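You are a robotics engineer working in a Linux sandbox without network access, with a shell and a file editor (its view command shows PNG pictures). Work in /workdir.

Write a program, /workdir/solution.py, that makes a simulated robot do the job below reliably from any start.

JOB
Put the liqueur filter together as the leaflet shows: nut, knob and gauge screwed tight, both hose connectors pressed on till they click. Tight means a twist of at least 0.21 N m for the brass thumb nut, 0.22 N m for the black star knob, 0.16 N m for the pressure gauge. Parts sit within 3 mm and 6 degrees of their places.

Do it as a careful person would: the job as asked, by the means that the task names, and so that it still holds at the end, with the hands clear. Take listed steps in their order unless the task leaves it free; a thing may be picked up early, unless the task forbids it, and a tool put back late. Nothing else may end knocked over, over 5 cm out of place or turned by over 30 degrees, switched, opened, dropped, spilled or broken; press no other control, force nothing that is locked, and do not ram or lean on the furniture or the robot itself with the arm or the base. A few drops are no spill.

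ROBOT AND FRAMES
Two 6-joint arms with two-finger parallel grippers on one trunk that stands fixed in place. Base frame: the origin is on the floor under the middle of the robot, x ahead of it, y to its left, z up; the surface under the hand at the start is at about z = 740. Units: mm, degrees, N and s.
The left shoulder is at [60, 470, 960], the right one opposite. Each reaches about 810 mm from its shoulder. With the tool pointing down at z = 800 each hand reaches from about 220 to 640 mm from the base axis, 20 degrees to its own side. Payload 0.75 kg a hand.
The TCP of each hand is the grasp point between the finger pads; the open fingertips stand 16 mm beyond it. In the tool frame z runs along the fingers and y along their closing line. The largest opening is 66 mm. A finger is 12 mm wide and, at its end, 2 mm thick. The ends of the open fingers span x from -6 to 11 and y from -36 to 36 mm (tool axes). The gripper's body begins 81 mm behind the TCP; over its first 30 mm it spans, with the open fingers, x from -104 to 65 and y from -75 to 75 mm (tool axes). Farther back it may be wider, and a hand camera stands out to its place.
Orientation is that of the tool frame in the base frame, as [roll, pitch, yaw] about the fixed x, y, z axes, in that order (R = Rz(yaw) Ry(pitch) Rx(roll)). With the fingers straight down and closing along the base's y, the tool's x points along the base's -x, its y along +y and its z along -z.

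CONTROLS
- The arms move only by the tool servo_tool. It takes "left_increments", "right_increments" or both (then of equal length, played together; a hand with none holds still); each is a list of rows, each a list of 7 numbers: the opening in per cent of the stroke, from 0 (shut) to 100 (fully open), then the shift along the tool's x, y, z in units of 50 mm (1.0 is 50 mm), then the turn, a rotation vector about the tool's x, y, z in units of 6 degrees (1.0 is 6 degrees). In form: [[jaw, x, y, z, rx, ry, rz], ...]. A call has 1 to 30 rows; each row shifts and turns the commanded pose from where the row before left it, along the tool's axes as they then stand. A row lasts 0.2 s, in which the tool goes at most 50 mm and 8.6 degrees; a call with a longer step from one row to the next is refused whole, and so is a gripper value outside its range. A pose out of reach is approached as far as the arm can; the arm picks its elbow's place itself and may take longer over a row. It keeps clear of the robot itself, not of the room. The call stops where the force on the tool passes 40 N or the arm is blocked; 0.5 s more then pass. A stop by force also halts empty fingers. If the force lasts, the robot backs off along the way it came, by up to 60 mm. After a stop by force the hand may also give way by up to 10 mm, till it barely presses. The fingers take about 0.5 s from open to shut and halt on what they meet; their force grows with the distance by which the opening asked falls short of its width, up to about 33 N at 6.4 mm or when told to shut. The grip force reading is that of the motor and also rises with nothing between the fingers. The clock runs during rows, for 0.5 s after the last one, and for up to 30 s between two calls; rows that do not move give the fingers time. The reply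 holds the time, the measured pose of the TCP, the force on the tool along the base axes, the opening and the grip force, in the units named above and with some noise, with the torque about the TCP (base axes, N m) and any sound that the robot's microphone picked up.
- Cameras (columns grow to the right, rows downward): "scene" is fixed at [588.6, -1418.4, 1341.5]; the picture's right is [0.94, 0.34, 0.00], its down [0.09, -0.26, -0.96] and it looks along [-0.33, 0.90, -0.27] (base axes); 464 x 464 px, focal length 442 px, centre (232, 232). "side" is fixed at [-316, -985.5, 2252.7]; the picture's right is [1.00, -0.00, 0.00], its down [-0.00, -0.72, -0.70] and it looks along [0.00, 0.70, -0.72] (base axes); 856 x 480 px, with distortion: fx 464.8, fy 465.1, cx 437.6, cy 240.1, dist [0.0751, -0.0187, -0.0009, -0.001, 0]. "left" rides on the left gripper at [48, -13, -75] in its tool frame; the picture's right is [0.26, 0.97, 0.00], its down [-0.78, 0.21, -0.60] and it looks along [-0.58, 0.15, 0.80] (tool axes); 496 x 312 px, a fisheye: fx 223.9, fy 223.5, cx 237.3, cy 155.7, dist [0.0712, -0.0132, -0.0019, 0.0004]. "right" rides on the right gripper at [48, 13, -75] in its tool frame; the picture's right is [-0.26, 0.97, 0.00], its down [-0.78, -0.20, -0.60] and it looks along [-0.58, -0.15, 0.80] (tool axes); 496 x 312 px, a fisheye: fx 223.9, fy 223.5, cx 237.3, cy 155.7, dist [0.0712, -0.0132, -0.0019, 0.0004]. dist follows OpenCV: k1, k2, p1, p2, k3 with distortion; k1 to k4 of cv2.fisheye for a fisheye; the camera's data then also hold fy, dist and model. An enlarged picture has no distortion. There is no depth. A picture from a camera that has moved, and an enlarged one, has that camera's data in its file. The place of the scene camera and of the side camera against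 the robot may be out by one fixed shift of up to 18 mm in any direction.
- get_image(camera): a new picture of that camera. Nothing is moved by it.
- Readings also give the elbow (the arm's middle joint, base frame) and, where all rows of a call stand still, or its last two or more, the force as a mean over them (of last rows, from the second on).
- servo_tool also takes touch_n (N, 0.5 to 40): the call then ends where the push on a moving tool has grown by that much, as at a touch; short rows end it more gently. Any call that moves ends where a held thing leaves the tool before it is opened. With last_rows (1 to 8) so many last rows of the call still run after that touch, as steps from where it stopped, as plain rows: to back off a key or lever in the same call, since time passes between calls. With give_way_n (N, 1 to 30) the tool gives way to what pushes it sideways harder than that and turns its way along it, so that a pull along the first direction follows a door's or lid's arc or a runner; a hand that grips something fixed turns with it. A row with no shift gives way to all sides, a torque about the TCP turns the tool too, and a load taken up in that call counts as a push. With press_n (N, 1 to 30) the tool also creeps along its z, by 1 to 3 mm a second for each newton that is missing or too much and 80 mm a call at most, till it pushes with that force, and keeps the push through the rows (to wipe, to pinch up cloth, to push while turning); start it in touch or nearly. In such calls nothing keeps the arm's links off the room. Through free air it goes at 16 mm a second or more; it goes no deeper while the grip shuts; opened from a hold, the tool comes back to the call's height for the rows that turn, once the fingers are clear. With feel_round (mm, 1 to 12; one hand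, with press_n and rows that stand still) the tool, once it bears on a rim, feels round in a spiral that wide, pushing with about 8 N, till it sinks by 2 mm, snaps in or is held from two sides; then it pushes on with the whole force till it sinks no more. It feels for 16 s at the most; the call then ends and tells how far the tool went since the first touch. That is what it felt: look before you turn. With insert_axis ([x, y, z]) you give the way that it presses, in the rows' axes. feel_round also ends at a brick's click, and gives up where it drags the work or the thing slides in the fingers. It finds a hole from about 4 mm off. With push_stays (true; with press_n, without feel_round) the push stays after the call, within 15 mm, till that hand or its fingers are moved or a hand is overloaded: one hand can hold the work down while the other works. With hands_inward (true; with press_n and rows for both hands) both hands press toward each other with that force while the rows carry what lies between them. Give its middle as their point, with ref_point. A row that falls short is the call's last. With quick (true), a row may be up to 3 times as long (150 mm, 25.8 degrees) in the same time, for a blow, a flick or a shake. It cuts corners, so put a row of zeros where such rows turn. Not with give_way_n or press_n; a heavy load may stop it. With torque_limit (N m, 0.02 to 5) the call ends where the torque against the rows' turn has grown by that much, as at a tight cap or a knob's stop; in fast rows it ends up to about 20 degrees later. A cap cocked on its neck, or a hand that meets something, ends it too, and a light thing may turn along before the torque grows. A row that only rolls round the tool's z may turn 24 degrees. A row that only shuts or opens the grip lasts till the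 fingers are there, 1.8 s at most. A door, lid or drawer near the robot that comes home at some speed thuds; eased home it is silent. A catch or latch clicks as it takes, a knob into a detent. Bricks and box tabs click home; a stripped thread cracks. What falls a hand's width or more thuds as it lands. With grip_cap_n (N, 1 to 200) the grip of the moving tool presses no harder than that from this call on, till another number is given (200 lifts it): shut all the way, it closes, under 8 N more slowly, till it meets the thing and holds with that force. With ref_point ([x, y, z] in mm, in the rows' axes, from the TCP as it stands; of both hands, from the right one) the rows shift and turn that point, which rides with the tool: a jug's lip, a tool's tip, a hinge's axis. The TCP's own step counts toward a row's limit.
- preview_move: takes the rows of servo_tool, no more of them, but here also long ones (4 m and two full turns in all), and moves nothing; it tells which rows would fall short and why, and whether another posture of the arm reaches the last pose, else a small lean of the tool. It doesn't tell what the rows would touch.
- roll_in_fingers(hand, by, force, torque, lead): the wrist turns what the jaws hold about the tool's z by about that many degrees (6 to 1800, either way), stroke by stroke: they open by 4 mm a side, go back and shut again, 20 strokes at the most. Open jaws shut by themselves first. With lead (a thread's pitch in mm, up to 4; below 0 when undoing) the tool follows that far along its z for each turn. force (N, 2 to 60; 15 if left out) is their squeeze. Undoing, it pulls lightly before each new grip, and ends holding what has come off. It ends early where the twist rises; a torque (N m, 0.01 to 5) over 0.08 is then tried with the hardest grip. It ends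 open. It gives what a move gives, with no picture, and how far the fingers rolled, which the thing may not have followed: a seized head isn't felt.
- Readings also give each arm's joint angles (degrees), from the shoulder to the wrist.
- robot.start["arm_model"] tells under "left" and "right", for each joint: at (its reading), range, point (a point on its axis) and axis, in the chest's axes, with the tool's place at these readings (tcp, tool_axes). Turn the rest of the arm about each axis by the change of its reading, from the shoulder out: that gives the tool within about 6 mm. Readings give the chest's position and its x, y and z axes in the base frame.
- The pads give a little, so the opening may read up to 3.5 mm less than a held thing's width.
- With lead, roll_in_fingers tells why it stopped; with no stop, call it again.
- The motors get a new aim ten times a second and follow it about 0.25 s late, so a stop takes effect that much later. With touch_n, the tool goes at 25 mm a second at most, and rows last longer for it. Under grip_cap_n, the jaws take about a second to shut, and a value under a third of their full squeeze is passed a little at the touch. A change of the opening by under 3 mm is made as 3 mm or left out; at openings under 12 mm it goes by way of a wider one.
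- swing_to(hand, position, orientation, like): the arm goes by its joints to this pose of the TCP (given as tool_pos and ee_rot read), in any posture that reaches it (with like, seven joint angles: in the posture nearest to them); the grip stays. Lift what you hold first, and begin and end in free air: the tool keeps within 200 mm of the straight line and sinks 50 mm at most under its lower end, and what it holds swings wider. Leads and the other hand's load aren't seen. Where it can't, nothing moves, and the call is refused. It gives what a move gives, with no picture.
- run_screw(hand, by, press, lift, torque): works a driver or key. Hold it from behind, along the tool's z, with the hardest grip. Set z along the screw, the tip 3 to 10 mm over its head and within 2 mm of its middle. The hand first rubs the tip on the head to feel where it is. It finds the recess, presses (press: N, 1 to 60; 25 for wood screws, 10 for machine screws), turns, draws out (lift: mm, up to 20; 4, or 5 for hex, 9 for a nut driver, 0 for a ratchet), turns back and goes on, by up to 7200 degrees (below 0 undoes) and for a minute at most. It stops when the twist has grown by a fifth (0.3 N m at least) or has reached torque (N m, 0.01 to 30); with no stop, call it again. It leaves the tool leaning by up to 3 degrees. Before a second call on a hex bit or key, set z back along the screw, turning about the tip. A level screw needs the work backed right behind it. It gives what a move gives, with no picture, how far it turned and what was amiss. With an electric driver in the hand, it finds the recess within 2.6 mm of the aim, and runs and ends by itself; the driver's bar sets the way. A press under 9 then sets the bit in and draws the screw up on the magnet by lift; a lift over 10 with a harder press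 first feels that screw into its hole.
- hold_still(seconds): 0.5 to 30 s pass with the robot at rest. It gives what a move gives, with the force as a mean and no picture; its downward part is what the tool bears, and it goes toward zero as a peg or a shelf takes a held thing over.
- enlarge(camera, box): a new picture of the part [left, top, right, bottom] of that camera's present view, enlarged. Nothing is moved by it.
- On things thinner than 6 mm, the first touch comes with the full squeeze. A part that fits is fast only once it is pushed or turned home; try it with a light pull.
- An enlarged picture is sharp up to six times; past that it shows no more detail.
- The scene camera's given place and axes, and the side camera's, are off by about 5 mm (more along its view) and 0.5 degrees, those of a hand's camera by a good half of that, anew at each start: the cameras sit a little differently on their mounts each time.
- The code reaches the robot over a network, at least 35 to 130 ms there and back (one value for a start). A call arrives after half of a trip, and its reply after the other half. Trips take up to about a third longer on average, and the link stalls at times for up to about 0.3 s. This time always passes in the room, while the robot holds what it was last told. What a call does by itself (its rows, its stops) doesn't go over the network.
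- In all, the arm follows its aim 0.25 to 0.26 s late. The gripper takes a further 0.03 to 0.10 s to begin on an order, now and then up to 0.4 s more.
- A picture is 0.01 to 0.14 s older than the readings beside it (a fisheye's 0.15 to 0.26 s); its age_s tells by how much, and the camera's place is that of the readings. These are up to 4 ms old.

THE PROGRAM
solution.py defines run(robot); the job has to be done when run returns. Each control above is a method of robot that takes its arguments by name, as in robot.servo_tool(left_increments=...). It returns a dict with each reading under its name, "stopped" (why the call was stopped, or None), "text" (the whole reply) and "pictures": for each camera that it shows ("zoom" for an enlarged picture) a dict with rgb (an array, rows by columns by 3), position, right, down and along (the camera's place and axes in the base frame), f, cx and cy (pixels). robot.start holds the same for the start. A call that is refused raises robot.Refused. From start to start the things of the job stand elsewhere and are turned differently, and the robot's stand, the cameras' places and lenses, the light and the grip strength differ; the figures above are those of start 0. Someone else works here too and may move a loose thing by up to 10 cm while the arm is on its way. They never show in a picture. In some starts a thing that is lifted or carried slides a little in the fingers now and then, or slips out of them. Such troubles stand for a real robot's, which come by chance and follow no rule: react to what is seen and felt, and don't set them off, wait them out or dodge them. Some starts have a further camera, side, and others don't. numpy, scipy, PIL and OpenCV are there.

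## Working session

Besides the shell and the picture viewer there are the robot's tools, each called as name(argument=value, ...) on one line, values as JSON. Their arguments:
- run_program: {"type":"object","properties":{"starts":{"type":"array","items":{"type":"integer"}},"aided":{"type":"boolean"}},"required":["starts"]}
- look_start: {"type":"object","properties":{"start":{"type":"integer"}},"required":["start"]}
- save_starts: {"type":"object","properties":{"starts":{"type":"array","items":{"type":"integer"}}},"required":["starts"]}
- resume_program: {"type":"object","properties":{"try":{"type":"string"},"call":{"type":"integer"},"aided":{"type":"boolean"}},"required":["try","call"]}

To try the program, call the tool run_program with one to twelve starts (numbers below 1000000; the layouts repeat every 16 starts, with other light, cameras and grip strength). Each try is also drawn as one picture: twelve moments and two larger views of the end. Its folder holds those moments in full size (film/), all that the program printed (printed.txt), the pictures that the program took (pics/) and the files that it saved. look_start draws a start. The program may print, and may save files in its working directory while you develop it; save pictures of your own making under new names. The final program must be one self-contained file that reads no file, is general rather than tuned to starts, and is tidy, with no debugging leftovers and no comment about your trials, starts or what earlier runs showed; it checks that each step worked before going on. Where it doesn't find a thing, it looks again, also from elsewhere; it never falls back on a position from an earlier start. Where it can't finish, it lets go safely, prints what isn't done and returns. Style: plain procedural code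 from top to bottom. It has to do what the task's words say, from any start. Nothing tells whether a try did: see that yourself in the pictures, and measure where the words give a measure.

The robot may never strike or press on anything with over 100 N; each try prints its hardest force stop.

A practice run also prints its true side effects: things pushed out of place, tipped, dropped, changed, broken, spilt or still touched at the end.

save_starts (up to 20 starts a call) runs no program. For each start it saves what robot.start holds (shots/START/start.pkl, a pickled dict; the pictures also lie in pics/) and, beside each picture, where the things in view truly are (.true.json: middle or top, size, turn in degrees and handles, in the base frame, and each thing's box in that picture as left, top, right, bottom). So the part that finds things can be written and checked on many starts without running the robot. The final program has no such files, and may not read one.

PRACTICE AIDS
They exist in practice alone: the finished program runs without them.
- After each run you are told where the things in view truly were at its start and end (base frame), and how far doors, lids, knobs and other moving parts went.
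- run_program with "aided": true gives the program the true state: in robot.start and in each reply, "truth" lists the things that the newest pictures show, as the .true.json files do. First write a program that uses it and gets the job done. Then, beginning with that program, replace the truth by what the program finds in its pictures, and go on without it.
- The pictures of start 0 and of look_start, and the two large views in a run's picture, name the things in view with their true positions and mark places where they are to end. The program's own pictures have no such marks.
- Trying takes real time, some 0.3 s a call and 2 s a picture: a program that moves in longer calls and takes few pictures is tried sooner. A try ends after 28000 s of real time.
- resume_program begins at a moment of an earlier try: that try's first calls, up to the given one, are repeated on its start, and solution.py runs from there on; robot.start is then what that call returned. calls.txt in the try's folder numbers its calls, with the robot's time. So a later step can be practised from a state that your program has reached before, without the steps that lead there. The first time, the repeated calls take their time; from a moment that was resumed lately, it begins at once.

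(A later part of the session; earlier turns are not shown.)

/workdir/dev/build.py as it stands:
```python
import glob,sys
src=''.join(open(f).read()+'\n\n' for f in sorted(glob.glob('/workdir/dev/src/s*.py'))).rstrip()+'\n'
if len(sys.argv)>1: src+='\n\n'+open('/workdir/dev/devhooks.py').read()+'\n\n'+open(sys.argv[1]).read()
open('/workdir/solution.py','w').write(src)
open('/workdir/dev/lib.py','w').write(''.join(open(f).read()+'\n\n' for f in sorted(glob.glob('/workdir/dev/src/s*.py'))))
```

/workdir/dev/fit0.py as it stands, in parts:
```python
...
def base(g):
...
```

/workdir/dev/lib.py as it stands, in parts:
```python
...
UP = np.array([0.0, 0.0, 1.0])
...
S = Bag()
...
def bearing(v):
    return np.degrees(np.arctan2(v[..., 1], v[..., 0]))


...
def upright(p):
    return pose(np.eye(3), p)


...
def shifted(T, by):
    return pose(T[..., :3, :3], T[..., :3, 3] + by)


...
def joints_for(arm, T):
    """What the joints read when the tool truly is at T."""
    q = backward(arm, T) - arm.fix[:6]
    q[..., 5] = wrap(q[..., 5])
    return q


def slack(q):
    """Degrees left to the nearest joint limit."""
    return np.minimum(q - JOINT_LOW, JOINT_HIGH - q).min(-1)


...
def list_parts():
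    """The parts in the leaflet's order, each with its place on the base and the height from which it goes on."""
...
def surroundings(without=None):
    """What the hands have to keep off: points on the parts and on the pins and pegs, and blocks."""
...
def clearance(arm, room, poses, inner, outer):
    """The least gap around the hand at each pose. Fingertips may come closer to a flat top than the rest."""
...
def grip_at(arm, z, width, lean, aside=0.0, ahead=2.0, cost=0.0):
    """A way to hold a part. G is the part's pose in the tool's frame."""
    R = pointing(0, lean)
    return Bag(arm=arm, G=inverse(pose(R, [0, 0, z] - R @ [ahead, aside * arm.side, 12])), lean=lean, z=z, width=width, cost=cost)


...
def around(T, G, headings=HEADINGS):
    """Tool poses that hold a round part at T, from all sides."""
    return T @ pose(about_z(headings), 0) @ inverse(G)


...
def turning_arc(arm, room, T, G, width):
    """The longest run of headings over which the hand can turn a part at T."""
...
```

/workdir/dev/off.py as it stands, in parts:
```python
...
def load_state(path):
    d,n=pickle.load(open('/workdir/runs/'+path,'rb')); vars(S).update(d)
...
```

```bash
cd /workdir && cat dev/src/s7_find.py; cat dev/t_common.py dev/devhooks.py dev/t_full.py dev/lg.sh dev/off.py
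```

```text
# ---------------------------------------------------------------- finding things

# Middle and spread of log(red / green) and log(green / blue), then the range of log(green).
COLOURS = {"sky": (-0.61, -0.47, 0.2, 0.12, 3.5, 6), "blue": (-0.6, -0.75, 0.3, 0.22, 2.5, 6), "red": (1.1, 0.05, 0.35, 0.12, 2.5, 6),
           "coral": (0.8, 0.21, 0.22, 0.1, 3, 6), "brown": (0.315, 0.35, 0.035, 0.06, 3.5, 4.9), "yellow": (0.14, 0.64, 0.06, 0.1, 4, 6),
           "brass": (0.22, 0.9, 0.12, 0.2, 3.3, 6), "white": (0.01, 0.015, 0.055, 0.07, 4.85, 6), "steel": (0.01, 0, 0.07, 0.1, 4, 6),
           "black": (0, -0.03, 0.12, 0.15, 0, 4.35), "glass": (0, 0.13, 0.06, 0.08, 3.8, 5.1),
           "board": (0.12, 0.26, 0.045, 0.07, 4.4, 6), "table": (0.23, 0.35, 0.055, 0.08, 3.8, 6)}
CELL = 4.0
GRID = np.stack(np.meshgrid(np.arange(170, 780, CELL), np.arange(-680, 680, CELL), TABLE, indexing="ij"), -1)[:, :, 0]


def likeness(tone, colour):
    u, v, u_spread, v_spread, dark, bright = np.float32(colour).T
    lit = np.clip(1 + np.minimum(tone[..., 2] - dark, bright - tone[..., 2]) / 0.2, 0, 1)
    return lit * np.exp(-0.5 * (((tone[..., 0] - u) / u_spread) ** 2 + ((tone[..., 1] - v) / v_spread) ** 2))


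def tones_at(pic, points):
    """The colours that a picture shows at some points, and whether it shows them at all."""
    if pic.tone is None:
        r, g, b = np.log(cv2.GaussianBlur(pic.rgb.astype(np.float32), (0, 0), 0.9) / pic.arm.tint + 6).transpose(2, 0, 1)
        pic.tone = np.dstack([r - g, g - b, g])
    uv = pixels(pic, points)
    seen = in_sight(pic, uv)
    at = np.where(seen[..., None], uv, 0).astype(int)
    return pic.tone[at[..., 1], at[..., 0]], seen


def colour_map(pics, colours, height):
    """How much of the colours the pictures show over each cell of the table, and how well they see the cell."""
    total, weights, points = 0, 0, GRID + height * UP
    for pic in pics:
        tone, seen = tones_at(pic, points)
        weight = seen * unit(pic.T[:3, 3] - points)[..., 2] ** 5
        total, weights = total + weight * sum(likeness(tone, COLOURS[colour]) for colour in colours), weights + weight
    return np.float32(total / (weights + 0.02)), weights


def colour_fit(pics, part, poses):
    """For each pose: how far the part's colours show where they should, less how far they show beside it."""
    z, r, slant, names = zip(*part.kind.skin)
    points = np.vstack([circle(radius, level, 12) @ about_z(11 * k) for k, (level, radius) in enumerate(zip(z, r))])
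    slant = np.radians(np.repeat(slant, 12))[:, None]
    normals = unit(points * [1, 1, 0]) * np.cos(slant) + UP * np.sin(slant)
    names, which = np.unique(np.repeat([name or part.colour for name in names], 12), return_inverse=True)
    wall = slant[:, 0] == 0
    points, normals, which = (np.concatenate([a, a[wall] + b]) for a, b in ((points, 4 * normals[wall]), (normals, 0), (which, 0)))
    on = np.arange(len(points)) < len(wall)
    groups = np.float32(np.c_[(which[:, None] == np.arange(len(names))) & on[:, None], ~on])
    world, matches, weights = carry(poses, points), 0, 0
    for pic in pics:
        facing = (unit(carry(inverse(poses), pic.T[:3, 3])[:, None] - points) * normals).sum(-1)
        tone, seen = tones_at(pic, world)
        weight = seen * np.where(on, np.clip(2.5 * facing - 0.2, 0, 1), abs(facing) < 0.4)
        matches = matches + (weight * likeness(tone, np.array([COLOURS[name] for name in names])[which])) @ groups
        weights = weights + weight @ groups
    share, say = matches / (weights + 1), np.sqrt(weights[:, :-1])
    return (share[:, :-1] * say).sum(1) / (say.sum(1) + 0.2) - 0.6 * share[:, -1]


def rested(part, poses):
    """The poses, raised or lowered till the part touches the table, a board or the base."""
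    points = carry(poses, np.vstack([circle(r, z, 12) for z0, z1, r in part.kind.bulk for z in (z0, z1)]))
    floor = np.full(points.shape[:-1], TABLE)
    for T, half_x, half_y, top in flat_blocks():
        local = abs(carry(inverse(T), points))
        floor[(local[..., 0] < half_x - 2) & (local[..., 1] < half_y - 2)] = TABLE + top
    return shifted(poses, (floor - points[..., 2]).max(-1)[:, None] * UP)


def middle_of(part, T=None):
    return carry(part.T if T is None else T, [0, 0, part.kind.bulk[-1][1] / 2])


def best_views(pics, part, T, count):
    points = carry(T, surface(part.kind.bulk))
    worth = [in_sight(pic, pixels(pic, points)).mean() ** 2 * unit(pic.T[:3, 3] - points.mean(0))[2] ** 3 for pic in pics]
    return [pics[k] for k in np.argsort(worth)[::-1][:count] if worth[k] > max(0.03, 0.2 * max(worth))]


def off_the_edge(point):
    """The heading that leads away from the nearest edge of a board or of the base."""
    edges = [(abs(outside(*over)), bearing(T[:3, k] * np.sign(local[k])))
             for T, *half, _ in flat_blocks() for local in [carry(inverse(T), point)]
             for over in [abs(local[:2]) - half] for k in [over.argmax()]]
    return min(edges)[1]


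def poses_at(pics, part, seed, anchor):
    """For each way of resting, the pose near a seed that suits the colours in the pictures best."""
    draw, edge = np.random.default_rng(0), off_the_edge(seed)
    ways = [(0, 0, 0, 0), (7, 20, edge, 0.1), (20, 35, edge, 0.1), (7, 35, 0, 1), (84, 96, 0, 1), (84, 96, 180, 1), (180, 180, 0, 0)]
    low, high, heading, freedom = np.array(ways, float).T[:, :, None]
    best, each = np.c_[np.tile(seed[:2], (len(ways), 1)), heading, (low + high) / 2], np.arange(len(ways))
    for spread, count in (((4, 4, 60, 8), 50), ((4, 4, 25, 6), 30), ((3, 3, 12, 5), 25), ((2, 2, 8, 4), 25), ((1, 1, 4, 3), 25)):
        x, y, way, tilt = (draw.normal(0, spread, (count, 4)) * (np.arange(count) > 0)[:, None]).T
        trials = np.stack([best[:, :1] + x, best[:, 1:2] + y, best[:, 2:3] + freedom * way, np.clip(best[:, 3:] + tilt, low, high)], -1)
        R = (about_z(trials[..., 2]) @ about_y(trials[..., 3])).reshape(-1, 3, 3)
        poses = rested(part, pose(R, trials[..., :3].reshape(-1, 3) - anchor * R[..., 2]))
        scores = (colour_fit(pics, part, poses) * steadiness(part, poses)).reshape(len(ways), -1)
        best, poses = trials[each, scores.argmax(1)], poses[count * each + scores.argmax(1)]
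    return poses[scores.max(1) > max(0.12, 0.55 * scores.max())]


def steadiness(part, poses):
    """Less than one for poses from which a part would drop flat."""
    centre = upright([0, 0, part.kind.bulk[-1][1] / 2])
    tilt = np.degrees(np.arccos(np.clip(poses[:, 2, 2], -1, 1)))
    level = pose(about_z(bearing(poses[:, :3, 2])) @ about_y(90 * np.round(tilt / 90)), (poses @ centre)[:, :3, 3]) @ inverse(centre)
    above = (rested(part, poses) @ centre)[:, 2, 3] - (rested(part, level) @ centre)[:, 2, 3]
    on_edge = part.kind.two_sided * (abs(tilt - 90) < 45)
    return np.interp(above, [1.5, 4], [1, 0.65]) * (1 - 0.4 * on_edge)


def end_for_end(part, T):
    """The part turned over, with its widest section left where it is."""
    z0, z1, _ = max(part.kind.bulk, key=lambda section: section[2])
    return T @ pose(about_y(180), [0, 0, z0 + z1])


def fit_part(pics, part, T, spans, doubt):
    """Fits a part to edges; its merit also takes in the colours."""
    spins = (0, 20, 40) if part.kind is KNOB else (0,)
    seen = max((fit(pics, part.kind.shape, T @ pose(about_z(spin), 0), spans, doubt) for spin in spins), key=lambda seen: seen.score)
    seen.colour = float(colour_fit(pics, part, seen.T[None])[0])
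    seen.merit = seen.score * np.sqrt(max(seen.colour, 0)) * min(1, seen.count / (0.9 * len(part.kind.shape.points) + 20))
    return seen


def best_rest(pics, part, starts):
    """The best fit from several starting poses and from others close to the most promising of them."""
    def attempt(T):
        T = end_for_end(part, T) if part.kind.two_sided and T[2, 2] < 0 else T
        level = abs(T[2, 2]) > 0.9999
        seen = fit_part(pics, part, T, (4, 3, 2, 1.5), (*[0.5 if level else 4] * 2, 8, 5, 5, 2 if len(pics) > 1 else 0.15 if level else 0.4))
        seen.start, seen.merit = T, seen.merit * steadiness(part, seen.T[None])[0]
        return seen

    draw, height = np.random.default_rng(0), part.kind.bulk[-1][1]
    fits = [max((attempt(T @ upright(along * UP)) for along in ((0, -5, 5) if abs(T[2, 2]) < 0.5 else (0,))), key=lambda seen: seen.merit)
            for T in starts]
    fits = sorted(fits, key=lambda seen: -seen.merit)[:4]
    for k, seen in enumerate(fits):
        for n in range(9 if 0.08 < fits[0].merit < 2.5 * seen.merit else 0):
            T, centre = fits[k].T, middle_of(part, fits[k].T)
            if abs(seen.start[2, 2]) > 0.9999:
                T = turned(T, swing(T[:3, 2], seen.start[:3, 2]), centre)
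            elif abs(T[2, 2]) > 0.5:
                T = turned(T, from_rotvec(draw.normal(0, 8, 3)), centre)
            else:
                T = end_for_end(part, T) if n % 3 == 0 else T @ upright(draw.normal(0, 0.08 * height) * UP)
            T = rested(part, shifted(T, draw.normal(0, 2.5 if n else 0, 3))[None])[0]
            fits[k] = max(fits[k], attempt(T), key=lambda seen: seen.merit)
            if fits[k].score > 0.6:
                break
    return max(fits, key=lambda seen: seen.merit)


def search(pics, part, near=None, seeds=4):
    """The places on the table where the pictures show such a part, the best first."""
    found, far = [], CELL * length(np.indices((41, 41)).T - 20.0)
    wood, weights = colour_map(pics, ["table", "board"], 4)
    shown = np.float32(weights > 0.02)
    for colour, height, radius, anchor in part.kind.signs:
        share, _ = colour_map(pics, [colour or part.colour], height)
        inside, beside = far < radius + 1, (far > radius + 4) & (far < radius + 16)
        ring = np.float32((far > radius + 12) & (far < radius + 45))
        on_table = np.clip((cv2.filter2D(shown * (wood > 0.2), -1, ring) + 20) / (cv2.filter2D(shown, -1, ring) + 30) / 0.6, 0, 1)
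        on_table *= np.where(GRID[..., 0] > S.back - 14, 0.6, 1)
        response = cv2.filter2D(share, -1, inside / inside.sum() - beside / beside.sum()) * on_table
        if near is not None:
            response *= length(GRID[..., :2] - near[:2]) < 150
        for _ in range(seeds):
            cell = np.unravel_index(response.argmax(), response.shape)
            if response[cell] < 0.08:
                break
            response *= length(GRID - GRID[cell]) > radius + 12
            views = best_views(pics, part, upright(GRID[cell] + (height - anchor) * UP), 3)
            starts = poses_at(views, part, GRID[cell], anchor) if views else []
            if len(starts):
                seen = best_rest(views, part, starts)
                seen.merit *= on_table[cell] * min(1, seen.score / 0.42) ** 2
                found.append(seen)
    return sorted(found, key=lambda seen: -seen.merit)


def cover(pics, points):
    """Blots a known thing out of the pictures."""
    for pic in pics:
        local = carry(inverse(pic.T), points)
        if local[:, 2].min() > 10:
            hull = cv2.convexHull(np.clip(project(pic, local), -3000, 3000).astype(np.int32))
            pic.covered = cv2.fillConvexPoly(pic.covered.astype(np.uint8), hull, 1) > 0


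def cover_part(pics, part, T):
    for section in part.kind.bulk:
        cover(pics, carry(T, surface([section])))


def cover_known(pics, without=None):
    cover(pics, carry(S.base, surface([(PLATE, ROD_TOP, 6)])))
    cover(pics, carry(S.base, circle(23, BOSS, 16)))
    for x, y in NIPPLE.values():
        cover(pics, carry(S.base, circle(16, PLATE, 16) + [x, y, 0]))
    for part in S.parts:
        if part is not without and part.T is not None:
            cover_part(pics, part, part.T)


def find_boards(pics):
    """The two boards, by their paler wood and then by their edges."""
    S.boards = []
    pale = colour_map(pics, ["board"], BOARD)[0] - colour_map(pics, ["table"], BOARD)[0]
    for (half_x, half_y), pegs in BOARDS:
        best, offsets = None, CELL * (np.indices((91, 91)).transpose(1, 2, 0) - 45.0)
        for yaw in range(-88, 90, 4):
            local = abs(offsets @ about_z(yaw)[:2, :2])
            kernel = (local[..., 0] < half_x) & (local[..., 1] < half_y)
            response = cv2.filter2D(pale, -1, kernel / kernel.sum(), borderType=cv2.BORDER_CONSTANT)
            if best is None or response.max() > best[0]:
                best = response.max(), pose(about_z(yaw), GRID.reshape(-1, 3)[response.argmax()])
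        if best[0] > 0.15:
            corners = [(x * half_x, y * half_y, BOARD) for x, y in ((-1, -1), (1, -1), (1, 1), (-1, 1))]
            shape = shape_of(lines=[(corners[k - 1], corners[k]) for k in range(4)])
            views = sorted(pics, key=lambda pic: length(pic.T[:3, 3] - best[1][:3, 3]))[:8]
            T = fit(views, shape, best[1], (8, 6, 4, 3, 2), (0.01, 0.01, 4, 8, 8, 0.01)).T
            S.boards.append(Bag(T=T, half=(half_x, half_y), pegs=pegs))
            local = abs(carry(inverse(T), GRID))
            pale[(local[..., 0] < half_x) & (local[..., 1] < half_y)] = -1


def map_table(pics, least):
    """Where the table is bare, and how far back the leaflet and other things of at least that many cells across begin."""
    wood, weights = colour_map(pics, ["table", "board"], 2)
    S.bare = cv2.medianBlur(np.uint8((wood > 0.3) | (weights < 0.02) & (GRID[..., 0] > 330)), 5) > 0
    clutter = cv2.morphologyEx(np.uint8(~S.bare), cv2.MORPH_OPEN, np.ones((least, least), np.uint8))
    clutter[(GRID[..., 0] < 540) | (abs(GRID[..., 1]) > 620)] = 0
    clutter[-8:] = 1
    _, labels = cv2.connectedComponents(clutter)
    near_edge = S.bare[GRID[:, 0, 0] < 400].mean(0) > 0.2
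    back, y = np.where(near_edge, GRID[(labels == labels[-1, 0]).argmax(0), 0, 0], 750), GRID[0, :, 1]
    S.back = (back + abs(y[:, None] - y)).min(1)


def adopt(part, found):
    """Takes the best find that isn't another known part for the part."""
    for seen in found:
        centre = middle_of(part, seen.T)
        if seen.merit > 0.18 and all(length(middle_of(known) - centre) > 18 for known in S.parts if known.T is not None):
            part.T = rested(part, seen.T[None])[0]
            return True
    return False


def spot_parts(pics):
    """Looks for all parts whose places aren't known."""
    cover_known(pics)
    for kind in (BELL, PLUG, RING, KNOB, NUT, DISC, GAUGE):
        for colour in COLOURS:
            missing = [part for part in S.parts if part.kind is kind and part.colour == colour and part.T is None]
            found = search(pics, missing[0], seeds=len(missing) + 3) if missing else []
            for part in missing:
                if adopt(part, found):
                    cover_part(pics, part, part.T)


def overlook():
    """Enlarged pictures of the whole table, from both hands."""
    pics = []
    for arm in S.arms[::-1]:
        take_turn(arm)
        for T in lookouts(arm):
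            travel(arm, T)
            pics += [develop(arm, S.robot.enlarge(camera=arm.name, box=[u, 0, u + 200, 200])["pictures"]["zoom"]) for u in (40, 236)]
    return pics


def survey(pics):
    find_boards(pics)
    map_table(pics, 17)
    spot_parts(pics)
    cover(pics, carry(S.base, [[x, y, z] for x in (-92, 92) for y in (-60, 60) for z in (0, PLATE)]))
    map_table(pics, 5)
def true_on_base(part):
    if not S.truth0: return
    T=peek(S.base[:3,3]+UP*80,110) or []; B=[t for t in T if t['name']=='filter base']; c=[t for t in T if t['name']==part.name]
    if B and c:
        M=inverse(base_pose(*B[0]['centre'][:2],B[0]['yaw'])); t=min(c,key=lambda t:length(carry(M,t['centre'])-part.place-UP*5))
        log('TRUE',part.name,(carry(M,t['centre'])-UP*part.kind.bulk[-1][1]/2).round(1),'tilt',t['tilt'],'yaw',t['yaw'],'base',B[0]['centre'],B[0]['yaw'])
    else: log('TRUE',part.name,'not seen')
def idx(part): return [p is part for p in S.parts].index(True)
def hook(name,after=None,before=None):
    G=globals(); f0=G[name]
    def w(*a,**k):
        if before: before(*a)
        r=f0(*a,**k)
        if after: after(r,*a)
        return r
    G[name]=w
def _ti(s,*a): Exception.__init__(s,*a); log('TROUBLE',*a,_chain())
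Trouble.__init__=_ti
real_run=run
def hooks():
    trace()
    def done(r,part):
        true_on_base(part); k=idx(part); log('DONE',k,part.name,round(S.reply['t'])); S.next=k+1; save_state(str(k+1))
    hook('fit_in',done)
    def seen(T,arm,part,hs):
        log('PIN',part.name,f'm{BEST[0]:.2f} s{BEST[1]:.2f}',None if T is None else ((carry(inverse(S.base),T[:3,3])-part.place).round(1),round(angle(T[:3,2],UP),1)),'' if T is None else err(part,T)); shot('pin',part.kind.shape,T)
    hook('see_on_pin',seen)
    hook('put_on',lambda r,arm,site:(log('PUT',r,round(height(arm,site),1),'drop',site.drop),true_on_base(arm.held)))
    hook('plan_turning',lambda p,part:log('TURN',p.grip.arm.name,p.grip.lean,p.first,p.last))
    hook('twist',lambda r,*a:log('TWIST %.2f'%r))
    hook('tighten',lambda r,arm,grip,run,need,idle:log('TIGHT',r,round(run),round(idle,2)))
    hook('find_again',lambda r,part,near:log('FOUND',part.name,middle_of(part).round(),part.T[:3,2].round(2)))
    hook('nudge',lambda r,ring,side:(log('NUDGE',S.base[:3,:3].T@side),true_on_base(ring)))
    hook('deliver',lambda r,part:save_state('on%d'%idx(part)))
def _begin(robot,b=begin):
    b(Counted(robot)); S.fixed={k:{a:b for a,b in v.items() if a!='rgb'} for k,v in robot.start['pictures'].items()}
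    S.truth0=robot.start.get('truth'); S.next=0
def full(robot):
    globals()['begin']=_begin
    def ready(r):
        log('SURVEY',S.reply['t'],[p.name for p in S.parts if p.T is None]); save_state('0'); hooks()
    hook('get_ready',ready)
    real_run(robot); log('END',S.reply['t'])
def resume(robot,path,upto=14):
    load_state(robot,path); hooks()
    for part in S.parts[S.next:upto]: persist(fit_in,take_stock,part)
    persist(stand_clear,lambda:None); log('END',S.reply['t'])
import pickle, time, os
np.set_printoptions(suppress=True, precision=2, linewidth=200)
def log(*a): print(*a, file=open('log.txt','a'))
def truth(name, reply=None):
    return [t for t in (reply or S.robot.start)['truth'] if t['name'] == name]
def slim(pic):
    return {k: (v.name if k == 'arm' else v) for k, v in vars(pic).items() if k not in ('soft', 'covered', 'tone')}
class Counted:
    def __init__(s, robot, n=0): s.r, s.n, s.start = robot, n, robot.start
    def __getattr__(s, k):
        f = getattr(s.r, k)
        if k == 'Refused': return f
        def g(*a, **o):
            s.n += 1
            s.last = f(*a, **o)
            return s.last
        return g
def save_state(tag):
    d = {k: v for k, v in vars(S).items() if k not in ('robot', 'last')}
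    pickle.dump((d, S.robot.n), open('state_%s.pkl' % tag, 'wb')); log('STATE', tag, 'call', S.robot.n)
def load_state(robot, path):
    d, n = pickle.load(open('/workdir/runs/' + path, 'rb')); vars(S).update(d); S.robot = Counted(robot, n)
    for p, q in zip(S.parts, list_parts()): p.kind, p.place, p.hover, p.shunned = q.kind, q.place, q.hover, []
KEPT = []
def keep(tag, pic, **more):
    n = len(KEPT); KEPT.append(tag)
    pickle.dump(dict(slim(pic), tag=tag, fix=pic.arm.fix.copy(), mount=pic.arm.mount, truth=S.reply.get('truth'), **more), open('k%03d_%s.pkl' % (n, tag), 'wb'))
    return pic
def say(tag, arm):
    r = S.reply
    log(tag, 'n', S.robot.n, 't', r['t'], 'stop', r['stopped'], 'pos', tool(arm)[:3, 3], 'F', arm.force, 'T', arm.torque, 'w', arm.width, 'g', r[arm.name + '_gripper_force'],
        {k: v for k, v in r.items() if not k.startswith(('left', 'right', 'chest')) and k not in ('t', 'stopped', 'text', 'pictures', 'truth', 'arm_model')} or '')
def peek(point, half=60, cam='scene'):
    c = S.fixed[cam]; d = np.array(point, float) - c['position']; z = d @ c['along']
    u, v, h = c['cx'] + c['f'] * (d @ c['right']) / z, c['cy'] + c['f'] * (d @ c['down']) / z, max(c['f'] * half / z, 25)
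    r = S.robot.enlarge(camera=cam, box=[int(u - h), int(v - h), int(u + h), int(v + h)])
    return r.get('truth')
import sys as _sys
def _chain():
    f=_sys._getframe(2); names=[]
    while f and len(names)<4:
        n=f.f_code.co_name
        if n not in ('follow','w','run','<module>','persist','_ti','full','resume','<lambda>'): names.append(n)
        if n=='run': break
        f=f.f_back
    return '<'.join(names[:3])
def truth_of(part,near):
    c=[t for t in (S.reply.get('truth') or []) if t['name']==part.name]
    return min(c,key=lambda t:length(t['centre']-near)) if c else None
def trace():
    G=globals(); s0=send
    def w(arm,aims,**o):
        try: r=s0(arm,aims,**o)
        except Trouble: log('SLIP',S.reply['stopped'],arm.width,S.reply.get('heard'),tool(arm)[:3,3].round()); raise
        R=S.reply; T=tool(arm)
        more={k:v for k,v in R.items() if not k.startswith(('left','right','chest')) and k not in ('t','stopped','text','pictures','truth','arm_model')}
        loc=carry(inverse(S.base),(T@arm.G if arm.held else T)[:3,3]) if S.base is not None else T[:3,3]
        log(f"  {S.robot.n} {R['t']:.0f}s {arm.name[0]} {_chain()} r{len(aims)} {'P' if arm.held else 'T'}{loc.round(1)} F{arm.force.round(0)} Tz{arm.torque@T[:3,2]:.2f} w{arm.width}",(r or '').replace('stopped in ','')[:90],{k:v for k,v in more.items() if not k.startswith('stop')} or '')
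        return r
    G['send']=w
    c0=closeup
    def c(arm,points,margin=6):
        p=c0(arm,points,margin); S.last=p; S.tr=S.robot.last.get('truth') or []; S.lastn=S.robot.n; return p
    G['closeup']=c
    def wrap_(name,after):
        f0=G[name]
        def w(*a,**k):
            r=f0(*a,**k); after(r,*a); return r
        G[name]=w
    def err(part,T):
        c=[t for t in S.tr if t['name']==part.name]; B=[t for t in S.tr if t['name']=='filter base']
        if not c: return ''
        t=min(c,key=lambda t:length(t['centre']-middle_of(part,T))); out=f"err{(middle_of(part,T)-t['centre']).round(1)} tilt {angle(T[:3,2],UP):.1f}/{t['tilt']}"
        if B: out+=f" true on base {carry(inverse(base_pose(*B[0]['centre'][:2],B[0]['yaw'])),t['centre']).round(1)}"
        return out
    def shot(tag,shape,T):
        p=S.last; im=np.ascontiguousarray(np.clip(p.rgb*1.2,0,255).astype(np.uint8))
        if T is not None:
            for u in outline(p,shape,T)[1]: cv2.circle(im,(int((u[0]-.5)*16),int((u[1]-.5)*16)),12,(0,255,0),-1,cv2.LINE_AA,4)
        cv2.imwrite('o%04d_%s.jpg'%(S.lastn,tag),im[...,::-1])
        pickle.dump(dict(pic=dict(slim(p),rgb=cv2.imencode('.png',p.rgb)[1]),arm=dict(vars(p.arm),open_view=None,held=p.arm.held and S.parts.index(p.arm.held) if 0 else None),T=T,truth=S.tr,base=S.base,boards=S.boards,stack=S.stack,bell=S.bell_on,
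            parts=[q.T for q in S.parts],held=[k for k,q in enumerate(S.parts) if q is p.arm.held]),open('o%04d_%s.p'%(S.lastn,tag),'wb'))
    G['shot']=shot; G['err']=err
    f0=fit_part; best=[0,0,0]
    def fp(*a):
        r=f0(*a)
        if best[2]!=S.robot.n: best[:]=0,0,S.robot.n
        if r.merit>best[0]: best[:2]=r.merit,r.score
        return r
    G['fit_part']=fp; G['BEST']=best
    def a1(r,arm,part): log(f'LOOK {part.name} m{best[0]:.2f} s{best[1]:.2f}', 'GONE' if r is None else f'moved{(middle_of(part,r)-middle_of(part)).round(1)} '+err(part,r)); shot('look',part.kind.shape,r)
    wrap_('look_closely',a1)
    def a2(r,arm): log(f'HAND {r} m{best[0]:.2f} s{best[1]:.2f} G{middle_of(arm.held,arm.G).round(1)} ax{arm.G[:3,2].round(3)}',err(arm.held,tool(arm)@arm.G)); shot('hand',arm.held.kind.shape,arm.G)
    wrap_('look_in_hand',a2)
    def a3(r,arm):
        B=[t for t in S.tr if t['name']=='filter base']
        log('BASE',None if r is None else (r[:3,3].round(1),round(bearing(r[:,0]),1),r[:2,2].round(3)),B and (B[0]['centre'],B[0]['yaw'])); shot('base',base_shape(True,S.stack,S.bell_on),r)
    wrap_('sight_base',a3)
    def a4(r,part,*a): log(f"PLAN {part.name} {r.grip.arm.name} lean {r.grip.lean} z{r.grip.z} open {r.ways[0].opening} cost {r.cost:.1f} stop {None if r.stop is None else (r.stop[:3,3].round(),r.stop[:3,2].round(1))}")
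    wrap_('plan_carry',a4)
JL=[]
def record():
    G=globals(); s0=send
    def w(arm,aims,**o):
        q0,a0=arm.q.copy(),backward(arm,arm.aim); r=s0(arm,aims,**o)
        JL.append(dict(arm=arm.name,q0=q0,a0=a0,aims=backward(arm,np.array(aims)),q=arm.q.copy(),stop=r,held=arm.held and arm.held.kind.name,t=S.reply['t'],F=arm.force,T=arm.torque,o=o,chain=_chain()))
        pickle.dump(JL,open('joints.pkl','wb')); return r
    G['send']=w
def run(robot): full(robot)
#!/bin/bash
# lg.sh run_start [pattern]  : headline lines of a log
grep -E "${2:-SURVEY|PLAN|PUT|TRUE|PIN|DONE|TROUBLE|SLIP|FOUND|TURN|TIGHT|GONE|END|heard}" /workdir/runs/$1/log.txt | cut -c1-${W:-190}
import pickle,sys,numpy as np,cv2
import lib
from lib import *
np.set_printoptions(suppress=True,precision=2,linewidth=200)
def restore(arms):
    S.arms=[Bag(**a) for a in arms]; S.stack=0.; S.bell_on=False
def unslim(d):
    p=Bag(**d); p.tone=None; p.arm=[a for a in S.arms if a.name==d['arm']][0]
    p.soft=16*np.sqrt(cv2.GaussianBlur(p.rgb.astype(np.float32),(0,0),0.8)+6); p.covered=finger_mask(p); return p
def big(p,s=2,gain=1): return cv2.resize(np.clip(p.rgb*float(gain),0,255).astype(np.uint8),None,fx=s,fy=s,interpolation=cv2.INTER_CUBIC)
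def dots(im,uv,s=2,col=(0,255,0),r=1.):
    for u in np.atleast_2d(uv):
        if abs(u).max()<5000: cv2.circle(im,(int((u[0]*s-.5)*16),int((u[1]*s-.5)*16)),int(r*16),col,-1,cv2.LINE_AA,4)
def show(ims,cols=3,f='/workdir/dev/v.png'):
    H=max(i.shape[0] for i in ims); W=max(i.shape[1] for i in ims); M=np.zeros((H*((len(ims)+cols-1)//cols),W*min(cols,len(ims)),3),np.uint8)
    for k,i in enumerate(ims): M[H*(k//cols):H*(k//cols)+i.shape[0],W*(k%cols):W*(k%cols)+i.shape[1]]=i
    cv2.imwrite(f,M[...,::-1])
def load_state(path):
    d,n=pickle.load(open('/workdir/runs/'+path,'rb')); vars(S).update(d)
def kept(f):
    d=pickle.load(open(f,'rb')); p=Bag(**d); p.tone=None; a=[a for a in S.arms if a.name==d['arm']][0] if hasattr(S,'arms') else Bag(name=d['arm'],side=1 if d['arm']=='left' else -1,tint=np.ones(3))
    p.arm=Bag(**dict(vars(a),fix=d['fix'],mount=d['mount']))
    lib.touch_up(p) if hasattr(lib,'touch_up') else None
    if not hasattr(p,'soft'): p.soft=16*np.sqrt(cv2.GaussianBlur(p.rgb.astype(np.float32),(0,0),0.8)+6); p.covered=finger_mask(p)
    return p
def load_sv(path):
    D=pickle.load(open(path,'rb')); S.arms=[Bag(**a) for a in D['arms']]; S.stack=0.; S.bell_on=False; S.base=D['base']; S.boards=[]; S.parts=list_parts()
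    for a in S.arms:
        if not hasattr(a,'seat'): a.seat=np.zeros(3)
    return D
def crop(p,T,part,size=230,r=42,col=(0,255,0),gain=1.):
    c=middle_of(part,T); r=max(r,part.kind.bulk[-1][1]*.65); uv=pixels(p,c); h=r*p.f/carry(inverse(p.T),c)[2]; s=size/(2*h)
    M=np.array([[s,0,-(uv[0]-h)*s+(s-1)/2],[0,s,-(uv[1]-h)*s+(s-1)/2]]); im=cv2.warpAffine(np.clip(p.rgb*gain,0,255).astype(np.uint8),M,(size,size),flags=cv2.INTER_CUBIC)
    if col: dots(im,(outline(p,part.kind.shape,T)[1]-uv+h)*s,1,col,.8)
    return im
def true_pose(D,part,k=0):
    B=[t for t in D['truth'].values() if t['name']=='filter base'][0]; M=S.base@inverse(base_pose(*B['centre'][:2],B['yaw']))
    t=[t for t in D['truth'].values() if t['name']==part.name][k]
    return upright(carry(M,t['centre'])-UP*part.kind.bulk[-1][1]/2),t.get('tilt',0)
def load_o(f):
    d=pickle.load(open(f,'rb')); a=Bag(**d['arm']); S.arms=[a]; S.base=d['base']; S.boards=d['boards']; S.stack=d['stack']; S.bell_on=d['bell']; S.parts=list_parts()
    for p,T in zip(S.parts,d['parts']): p.T=T
    p=unslim(dict(d['pic'],rgb=cv2.imdecode(d['pic']['rgb'],1)))
    return p,d
def which(d):
    if d['held']: return S.parts[d['held'][0]]
    return min([p for p in S.parts if p.T is not None],key=lambda p:length(middle_of(p)-middle_of(p,d['T'])))
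import json,glob as _g
from PIL import Image
def pic_of(run,n):
    f=_g.glob(f'/workdir/runs/{run}/pics/{n:03d}_*.json'); f=[x for x in f if 'true' not in x][0]
    d=json.load(open(f)); d['rgb']=np.array(Image.open(f.replace('.json','.png')).convert('RGB')); return d
def survey_pics(run):
    names=sorted(_g.glob(f'/workdir/runs/{run}/pics/*.png')); ns=[int(f.split('/')[-1].split('_')[0]) for f in names]
    z=[n for n,f in zip(ns,names) if 'zoom' in f]
    k0=next(k for k in range(len(z)-19) if all(z[k+2*j+1]==z[k+2*j]+1 for j in range(10)) and ns.index(z[k+19])-ns.index(z[k])==19)
    P=[]
    for k,n in enumerate(z[k0:k0+20]):
        a=S.arms[k<10]; a.width=66.; P.append(develop(a,pic_of(run,n)))
    return P
```

```bash
cd /workdir && for s in 32 33; do echo == $s; dev/lg.sh 027_start$s | cut -c1-190 | head -70; done
```

```text
== 32
SURVEY 97.4 []
PLAN red seal ring left lean -40.0 z6.5 open 26 cost 5.4 stop None
PLAN red seal ring left lean -45.0 z6.5 open 26 cost 4.6 stop None
PUT True 28.7 drop 6
TRUE red seal ring [ 1.   0.2 29. ] tilt 1 yaw -2.0 base [442.0, 110.0, 819.0] -10.0
PIN red seal ring m0.45 s0.52 (array([ 0.3,  0.5, -0.4]), np.float64(1.0)) err[ 5.8  3.7 -0.4] tilt 1.0/0 true on base [ 1.   0.2 30. ]
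PIN red seal ring m0.44 s0.51 (array([ 0.3,  0.4, -0.4]), np.float64(0.5)) err[ 5.9  3.7 -0.4] tilt 0.5/0 true on base [ 1.   0.2 30. ]
TRUE red seal ring [ 1.   0.2 26. ] tilt 0 yaw -2.0 base [442.0, 110.0, 819.0] -10.0
DONE 0 red seal ring 187
PLAN blue spacer disc left lean 0.0 z8.0 open 64 cost 2.8 stop None
PUT True 65.6 drop 38
TRUE blue spacer disc [ 0.  0. 68.] tilt 2 yaw 92.0 base [442.0, 110.0, 819.0] -10.0
PIN blue spacer disc m0.42 s0.62 (array([ 0. , -0.3, -1.7]), np.float64(0.9)) err[ 6.6  4.1 -1.7] tilt 0.9/0 true on base [ 0.2 -1.  37. ]
TRUE blue spacer disc [ 0.2 -1.  32. ] tilt 0 yaw 92.0 base [442.0, 110.0, 819.0] -10.0
DONE 1 blue spacer disc 239
PLAN brown filter pad left lean 0.0 z8.0 open 64 cost 2.3 stop None
PUT True 65.5 drop 26
TRUE brown filter pad [ 1.   0.2 68. ] tilt 3 yaw -92.0 base [442.0, 110.0, 819.0] -10.0
PIN brown filter pad m0.50 s0.78 (array([-0.1,  0.7,  0. ]), np.float64(1.0)) err[5.6 3.5 0. ] tilt 1.0/0 true on base [ 0.8  1.2 47. ]
TRUE brown filter pad [ 0.8  1.2 42. ] tilt 0 yaw -88.0 base [442.0, 110.0, 819.0] -10.0
DONE 2 brown filter pad 298
PLAN blue spacer disc left lean 25.0 z6.5 open 64 cost 1.8 stop None
PUT True 62.3 drop 14
TRUE blue spacer disc [ 0.  0. 64.] tilt 1 yaw -102.0 base [442.0, 110.0, 819.0] -10.0
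PIN blue spacer disc m0.39 s0.58 (array([-0.5,  0.2, -0.5]), np.float64(1.9)) err[ 5.8  3.9 -0.5] tilt 1.9/0 true on base [ 0.  0. 57.]
TRUE blue spacer disc [ 0.  0. 52.] tilt 0 yaw -101.0 base [442.0, 110.0, 819.0] -10.0
DONE 3 blue spacer disc 350
PLAN yellow filter pad left lean 0.0 z8.0 open 64 cost 1.6 stop None
PUT True 66.0 drop 8
TRUE yellow filter pad [ 0.  0. 68.] tilt 0 yaw -88.0 base [442.0, 110.0, 819.0] -10.0
PIN yellow filter pad m0.58 s0.84 (array([-0.9,  0.2, -0. ]), np.float64(0.4)) err[ 5.5  3.9 -0. ] tilt 0.4/0 true on base [ 0.  0. 67.]
TRUE yellow filter pad [ 0.  0. 62.] tilt 0 yaw -88.0 base [442.0, 110.0, 819.0] -10.0
DONE 4 yellow filter pad 390
PLAN blue spacer disc left lean 0.0 z8.0 open 64 cost 1.6 stop None
PUT True 78.3 drop 8
TRUE blue spacer disc [ 0.  0. 81.] tilt 2 yaw -34.0 base [442.0, 110.0, 819.0] -10.0
PIN blue spacer disc m0.41 s0.58 (array([-0.3, -0.1, -1.6]), np.float64(2.2)) err[ 5.9  3.9 -1.6] tilt 2.2/0 true on base [ 0.  0. 77.]
TRUE blue spacer disc [ 0.  0. 72.] tilt 0 yaw -35.0 base [442.0, 110.0, 819.0] -10.0
DONE 5 blue spacer disc 442
PLAN white filter pad left lean 0.0 z8.0 open 64 cost 1.6 stop None
PUT True 89.1 drop 8
TRUE white filter pad [ 1.2 -0.8 90. ] tilt 2 yaw 97.0 base [442.0, 110.0, 819.0] -10.0
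PIN white filter pad m0.58 s0.87 (array([ 0.2,  1.1, -0.2]), np.float64(0.4)) err[ 5.6  4.9 -0.2] tilt 0.4/0 true on base [ 1.   0.2 87. ]
TRUE white filter pad [ 1.   0.2 82. ] tilt 0 yaw 95.0 base [442.0, 110.0, 819.0] -10.0
DONE 6 white filter pad 480
PLAN blue spacer disc left lean 0.0 z8.0 open 64 cost 1.6 stop None
PUT True 100.2 drop 8
TRUE blue spacer disc [  0.2  -1.  102. ] tilt 1 yaw 150.0 base [442.0, 110.0, 819.0] -10.0
PIN blue spacer disc m0.39 s0.56 (array([ 0.1,  0.4, -0.9]), np.float64(3.4)) err[ 5.9  5.  -0.9] tilt 3.4/0 true on base [ 1.2 -0.8 97. ]
TRUE blue spacer disc [ 1.2 -0.8 92. ] tilt 0 yaw 150.0 base [442.0, 110.0, 819.0] -10.0
DONE 7 blue spacer disc 516
PLAN brass thumb nut right lean 40.0 z10.0 open 52 cost 5.7 stop None
PUT True 106.0 drop 4
TRUE brass thumb nut [  0.    0.  107.5] tilt 0 yaw 160.0 base [442.0, 110.0, 819.0] -10.0
TROUBLE no way was found to turn it plan_turning<screw<fit_in
PIN brass thumb nut m0.52 s0.69 (array([1.3, 0.5, 1.6]), np.float64(0.3)) err[ 7.3  2.9 -3.9] tilt 0.3/0 true on base [  0.   0. 114.]
TROUBLE no way was found to turn it plan_turning<screw<fit_in
PIN brass thumb nut m0.48 s0.64 (array([1.5, 0.9, 1.2]), np.float64(0.7)) err[ 7.9  3.2 -4.3] tilt 0.7/0 true on base [  0.   0. 114.]
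TROUBLE no way was found to turn it plan_turning<screw<fit_in
PIN brass thumb nut m0.50 s0.67 (array([1.6, 0.8, 0.7]), np.float64(0.7)) err[ 8.   3.4 -4.8] tilt 0.7/0 true on base [  0.   0. 114.]
TROUBLE no way was found to turn it plan_turning<screw<fit_in
PIN brass thumb nut m0.50 s0.68 (array([1.6, 0.7, 1.1]), np.float64(0.8)) err[ 8.   3.1 -4.4] tilt 0.8/0 true on base [  0.   0. 114.]
TROUBLE no way was found to turn it plan_turning<screw<fit_in
PIN brass thumb nut m0.50 s0.68 (array([1.6, 0.5, 0.7]), np.float64(0.6)) err[ 8.   3.3 -4.8] tilt 0.6/0 true on base [  0.   0. 114.]
TROUBLE no way was found to turn it plan_turning<screw<fit_in
END 611.4
== 33
SURVEY 97.7 []
PLAN red seal ring right lean -40.0 z8.0 open 26 cost 8.9 stop None
PUT True 30.0 drop 8
TRUE red seal ring [-0.3  1.4 30. ] tilt 1 yaw 16.0 base [426.0, -145.0, 819.0] 33.0
PIN red seal ring m0.63 s0.72 (array([-0.1,  1.2,  1.8]), np.float64(0.4)) err[-0.7  1.3  1.8] tilt 0.4/0 true on base [-0.3  1.4 30. ]
PIN red seal ring m0.64 s0.73 (array([-0.3,  1.1,  1.4]), np.float64(0.4)) err[-0.8  1.3  1.4] tilt 0.4/0 true on base [-0.3  1.4 30. ]
TRUE red seal ring [-0.3  1.4 26. ] tilt 0 yaw 16.0 base [426.0, -145.0, 819.0] 33.0
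DONE 0 red seal ring 176
PLAN blue spacer disc right lean 30.0 z8.0 open 64 cost 5.2 stop None
PUT True 47.0 drop 14
TRUE blue spacer disc [ 0.5  0.8 49. ] tilt 0 yaw -113.0 base [426.0, -145.0, 819.0] 33.0
PIN blue spacer disc m0.42 s0.66 (array([ 0.5,  0. , -2.1]), np.float64(1.6)) err[-0.3  0.8 -2.1] tilt 1.6/0 true on base [ 0.5  0.8 37. ]
TRUE blue spacer disc [ 0.5  0.8 32. ] tilt 0 yaw -113.0 base [426.0, -145.0, 819.0] 33.0
DONE 1 blue spacer disc 224
PLAN brown filter pad right lean 20.0 z8.0 open 64 cost 3.9 stop None
PUT True 49.8 drop 8
TRUE brown filter pad [ 1.4  0.3 51. ] tilt 0 yaw -110.0 base [426.0, -145.0, 819.0] 33.0
PIN brown filter pad m0.45 s0.71 (array([-0.1,  0.7,  0.3]), np.float64(1.4)) err[-1.9  1.2  0.3] tilt 1.4/0 true on base [ 0.5  0.8 47. ]
TRUE brown filter pad [ 0.5  0.8 42. ] tilt 0 yaw -109.0 base [426.0, -145.0, 819.0] 33.0
DONE 2 brown filter pad 269
PLAN blue spacer disc left lean 40.0 z8.0 open 64 cost 7.2 stop None
PUT True 58.2 drop 8
TRUE blue spacer disc [-0.3  1.4 60. ] tilt 0 yaw 173.0 base [426.0, -145.0, 819.0] 33.0
PIN blue spacer disc m0.31 s0.73 (array([ 0.2,  0.6, -1.2]), np.float64(0.3)) err[-1.3  1.2 -1.2] tilt 0.3/0 true on base [ 0.5  0.8 57. ]
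TRUE blue spacer disc [ 0.5  0.8 52. ] tilt 0 yaw 172.0 base [426.0, -145.0, 819.0] 33.0
DONE 3 blue spacer disc 326
PLAN yellow filter pad left lean 40.0 z8.0 open 64 cost 7.5 stop None
PUT True 68.2 drop 14
TRUE yellow filter pad [ 1.4  0.3 71. ] tilt 5 yaw 50.0 base [426.0, -145.0, 819.0] 33.0
PIN yellow filter pad m0.46 s0.87 (array([0.7, 0.1, 1.2]), np.float64(0.2)) err[-0.3  1.2  1.2] tilt 0.2/0 true on base [ 0.5  0.8 67. ]
TRUE yellow filter pad [ 0.5  0.8 62. ] tilt 0 yaw 50.0 base [426.0, -145.0, 819.0] 33.0
DONE 4 yellow filter pad 397
PLAN blue spacer disc left lean 40.0 z8.0 open 64 cost 7.5 stop None
PUT True 85.7 drop 14
TRUE blue spacer disc [ 0.5  0.8 88. ] tilt 0 yaw -137.0 base [426.0, -145.0, 819.0] 33.0
PIN blue spacer disc m0.34 s0.76 (array([ 0.1,  0.3, -2.1]), np.float64(0.6)) err[-1.2  1.1 -2.1] tilt 0.6/0 true on base [ 0.5  0.8 77. ]
TRUE blue spacer disc [ 0.5  0.8 72. ] tilt 0 yaw -137.0 base [426.0, -145.0, 819.0] 33.0
DONE 5 blue spacer disc 466
PLAN white filter pad left lean 40.0 z8.0 open 64 cost 8.1 stop None
PUT True 95.5 drop 14
TRUE white filter pad [-0.3  1.4 97. ] tilt 1 yaw -21.0 base [426.0, -145.0, 819.0] 33.0
PIN white filter pad m0.34 s0.83 (array([-0.1,  0.7,  0. ]), np.float64(0.5)) err[-1.3  1.3  0. ] tilt 0.5/0 true on base [ 0.5  0.8 87. ]
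TRUE white filter pad [ 0.5  0.8 82. ] tilt 0 yaw -21.0 base [426.0, -145.0, 819.0] 33.0
DONE 6 white filter pad 522
PLAN blue spacer disc right lean 0.0 z8.0 open 64 cost 1.4 stop None
PUT True 99.4 drop 8
TRUE blue spacer disc [ -0.3   1.4 101. ] tilt 1 yaw -139.0 base [426.0, -145.0, 819.0] 33.0
PIN blue spacer disc m0.43 s0.62 (array([-0.5,  0.9, -1.8]), np.float64(2.0)) err[-0.7  1.  -1.8] tilt 2.0/0 true on base [-0.3  1.4 97. ]
TRUE blue spacer disc [-0.3  1.4 92. ] tilt 0 yaw -138.0 base [426.0, -145.0, 819.0] 33.0
DONE 7 blue spacer disc 558
PLAN brass thumb nut right lean 20.0 z10.0 open 52 cost 2.4 stop None
PUT True 104.9 drop 4
TRUE brass thumb nut [  0.    0.  107.5] tilt 0 yaw 157.0 base [426.0, -145.0, 819.0] 33.0
TROUBLE no way was found to turn it plan_turning<screw<fit_in
PIN brass thumb nut m0.53 s0.68 (array([ 0.9, -0.2,  2.3]), np.float64(1.8)) err[-0.3  2.5 -3.2] tilt 1.8/0 true on base [  0.   0. 114.]
TROUBLE no way was found to turn it plan_turning<screw<fit_in
PIN brass thumb nut m0.54 s0.69 (array([ 0.9, -0.3,  2.3]), np.float64(2.0)) err[-0.2  2.6 -3.2] tilt 2.0/0 true on base [  0.   0. 114.]
TROUBLE no way was found to turn it plan_turning<screw<fit_in
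PIN brass thumb nut m0.55 s0.70 (array([ 0.8, -0.2,  2. ]), np.float64(1.4)) err[-0.1  2.5 -3.5] tilt 1.4/0 true on base [  0.   0. 114.]
TROUBLE no way was found to turn it plan_turning<screw<fit_in
PIN brass thumb nut m0.57 s0.72 (array([ 1.2, -0.2,  1.5]), np.float64(1.8)) err[-0.   2.9 -4. ] tilt 1.8/0 true on base [  0.   0. 114.]
TROUBLE no way was found to turn it plan_turning<screw<fit_in
PIN brass thumb nut m0.58 s0.74 (array([ 0.9, -0.1,  1.6]), np.float64(1.2)) err[-0.   2.6 -3.9] tilt 1.2/0 true on base [  0.   0. 114.]
TROUBLE no way was found to turn it plan_turning<screw<fit_in
END 646.2
```

```bash
cd /workdir/dev && cat > g1.py <<'E'
from off import *
import sys,time
for run in ('027_start32','027_start33','027_start36','027_start39'):
    load_state(run+'/state_on8.pkl')
    for p,q in zip(S.parts,list_parts()): p.kind=q.kind
    part=S.parts[8]; room=surroundings(part); T=S.base@upright(part.place)
    print(run,S.base[:3,3],bearing(S.base[:,0]))
    for lean in (0,8,16,24,34):
        for arm in S.arms:
            grip=grip_at(arm,*part.kind.regrip,lean,ahead=abs(lean)/20)
            poses=around(T,grip.G,np.arange(0,360,30.))
            print(lean,arm.name,np.round(slack(joints_for(arm,poses))).max(),clearance(arm,room,poses,30,41).max().round(1),clearance(arm,room,shifted(poses,-4*UP),30,41).max().round(1),turning_arc(arm,room,T,grip.G,grip.width))
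E
python3 build.py >/dev/null; python3 g1.py; ls ../runs/027_start32 | grep pin | tail -8
```

```text
027_start32 [448.44 112.77 740.  ] -10.220041590256415
0 left 27.0 6.0 2.0 (717.0, 717.0)
0 right -114.0 6.0 2.0 (717.0, 717.0)
8 left 33.0 5.3 1.4 (717.0, 717.0)
8 right -85.0 5.3 1.4 (717.0, 717.0)
16 left 36.0 4.5 0.9 (717.0, 717.0)
16 right -56.0 4.5 0.9 (717.0, 717.0)
24 left 33.0 4.0 0.9 (717.0, 717.0)
24 right -28.0 4.0 0.9 (717.0, 717.0)
34 left 34.0 3.5 0.2 (717.0, 717.0)
34 right 9.0 3.5 0.2 (717.0, 717.0)
027_start33 [ 425.19 -143.56  740.  ] 33.225253312607535
0 left -127.0 6.0 2.0 (717.0, 717.0)
0 right 34.0 6.0 2.0 (717.0, 717.0)
8 left -98.0 5.3 1.4 (717.0, 717.0)
8 right 39.0 5.3 1.4 (717.0, 717.0)
16 left -69.0 4.5 0.9 (717.0, 717.0)
16 right 40.0 4.5 0.9 (717.0, 717.0)
24 left -40.0 4.0 0.9 (717.0, 717.0)
24 right 37.0 4.0 0.9 (717.0, 717.0)
34 left 2.0 3.5 0.2 (717.0, 717.0)
34 right 36.0 3.5 0.2 (717.0, 717.0)
027_start36 [449.47 -32.51 740.  ] -99.06784197213234
0 left -50.0 6.0 2.0 (717.0, 717.0)
0 right 10.0 6.0 2.0 (717.0, 717.0)
8 left -21.0 5.3 1.4 (717.0, 717.0)
8 right 20.0 5.3 1.4 (717.0, 717.0)
16 left 12.0 4.5 0.9 (717.0, 717.0)
16 right 26.0 4.5 0.9 (717.0, 717.0)
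24 left 20.0 4.0 0.9 (717.0, 717.0)
24 right 30.0 4.0 0.9 (717.0, 717.0)
34 left 22.0 3.5 0.2 (717.0, 717.0)
34 right 28.0 3.5 0.2 (717.0, 717.0)
027_start39 [372.45  13.33 740.  ] 62.329406071071396
0 left 20.0 6.0 2.0 (717.0, 717.0)
0 right 14.0 6.0 2.0 (717.0, 717.0)
8 left 27.0 5.3 1.4 (717.0, 717.0)
8 right 22.0 5.3 1.4 (717.0, 717.0)
16 left 32.0 4.5 0.9 (717.0, 717.0)
16 right 28.0 4.5 0.9 (717.0, 717.0)
24 left 33.0 4.0 0.9 (717.0, 717.0)
24 right 31.0 4.0 0.9 (717.0, 717.0)
34 left 29.0 3.5 0.2 (717.0, 717.0)
34 right 26.0 3.5 0.2 (717.0, 717.0)
o0410_pin.jpg
o0410_pin.p
o0420_pin.jpg
o0420_pin.p
o0428_pin.jpg
o0428_pin.p
o0437_pin.jpg
o0437_pin.p
```

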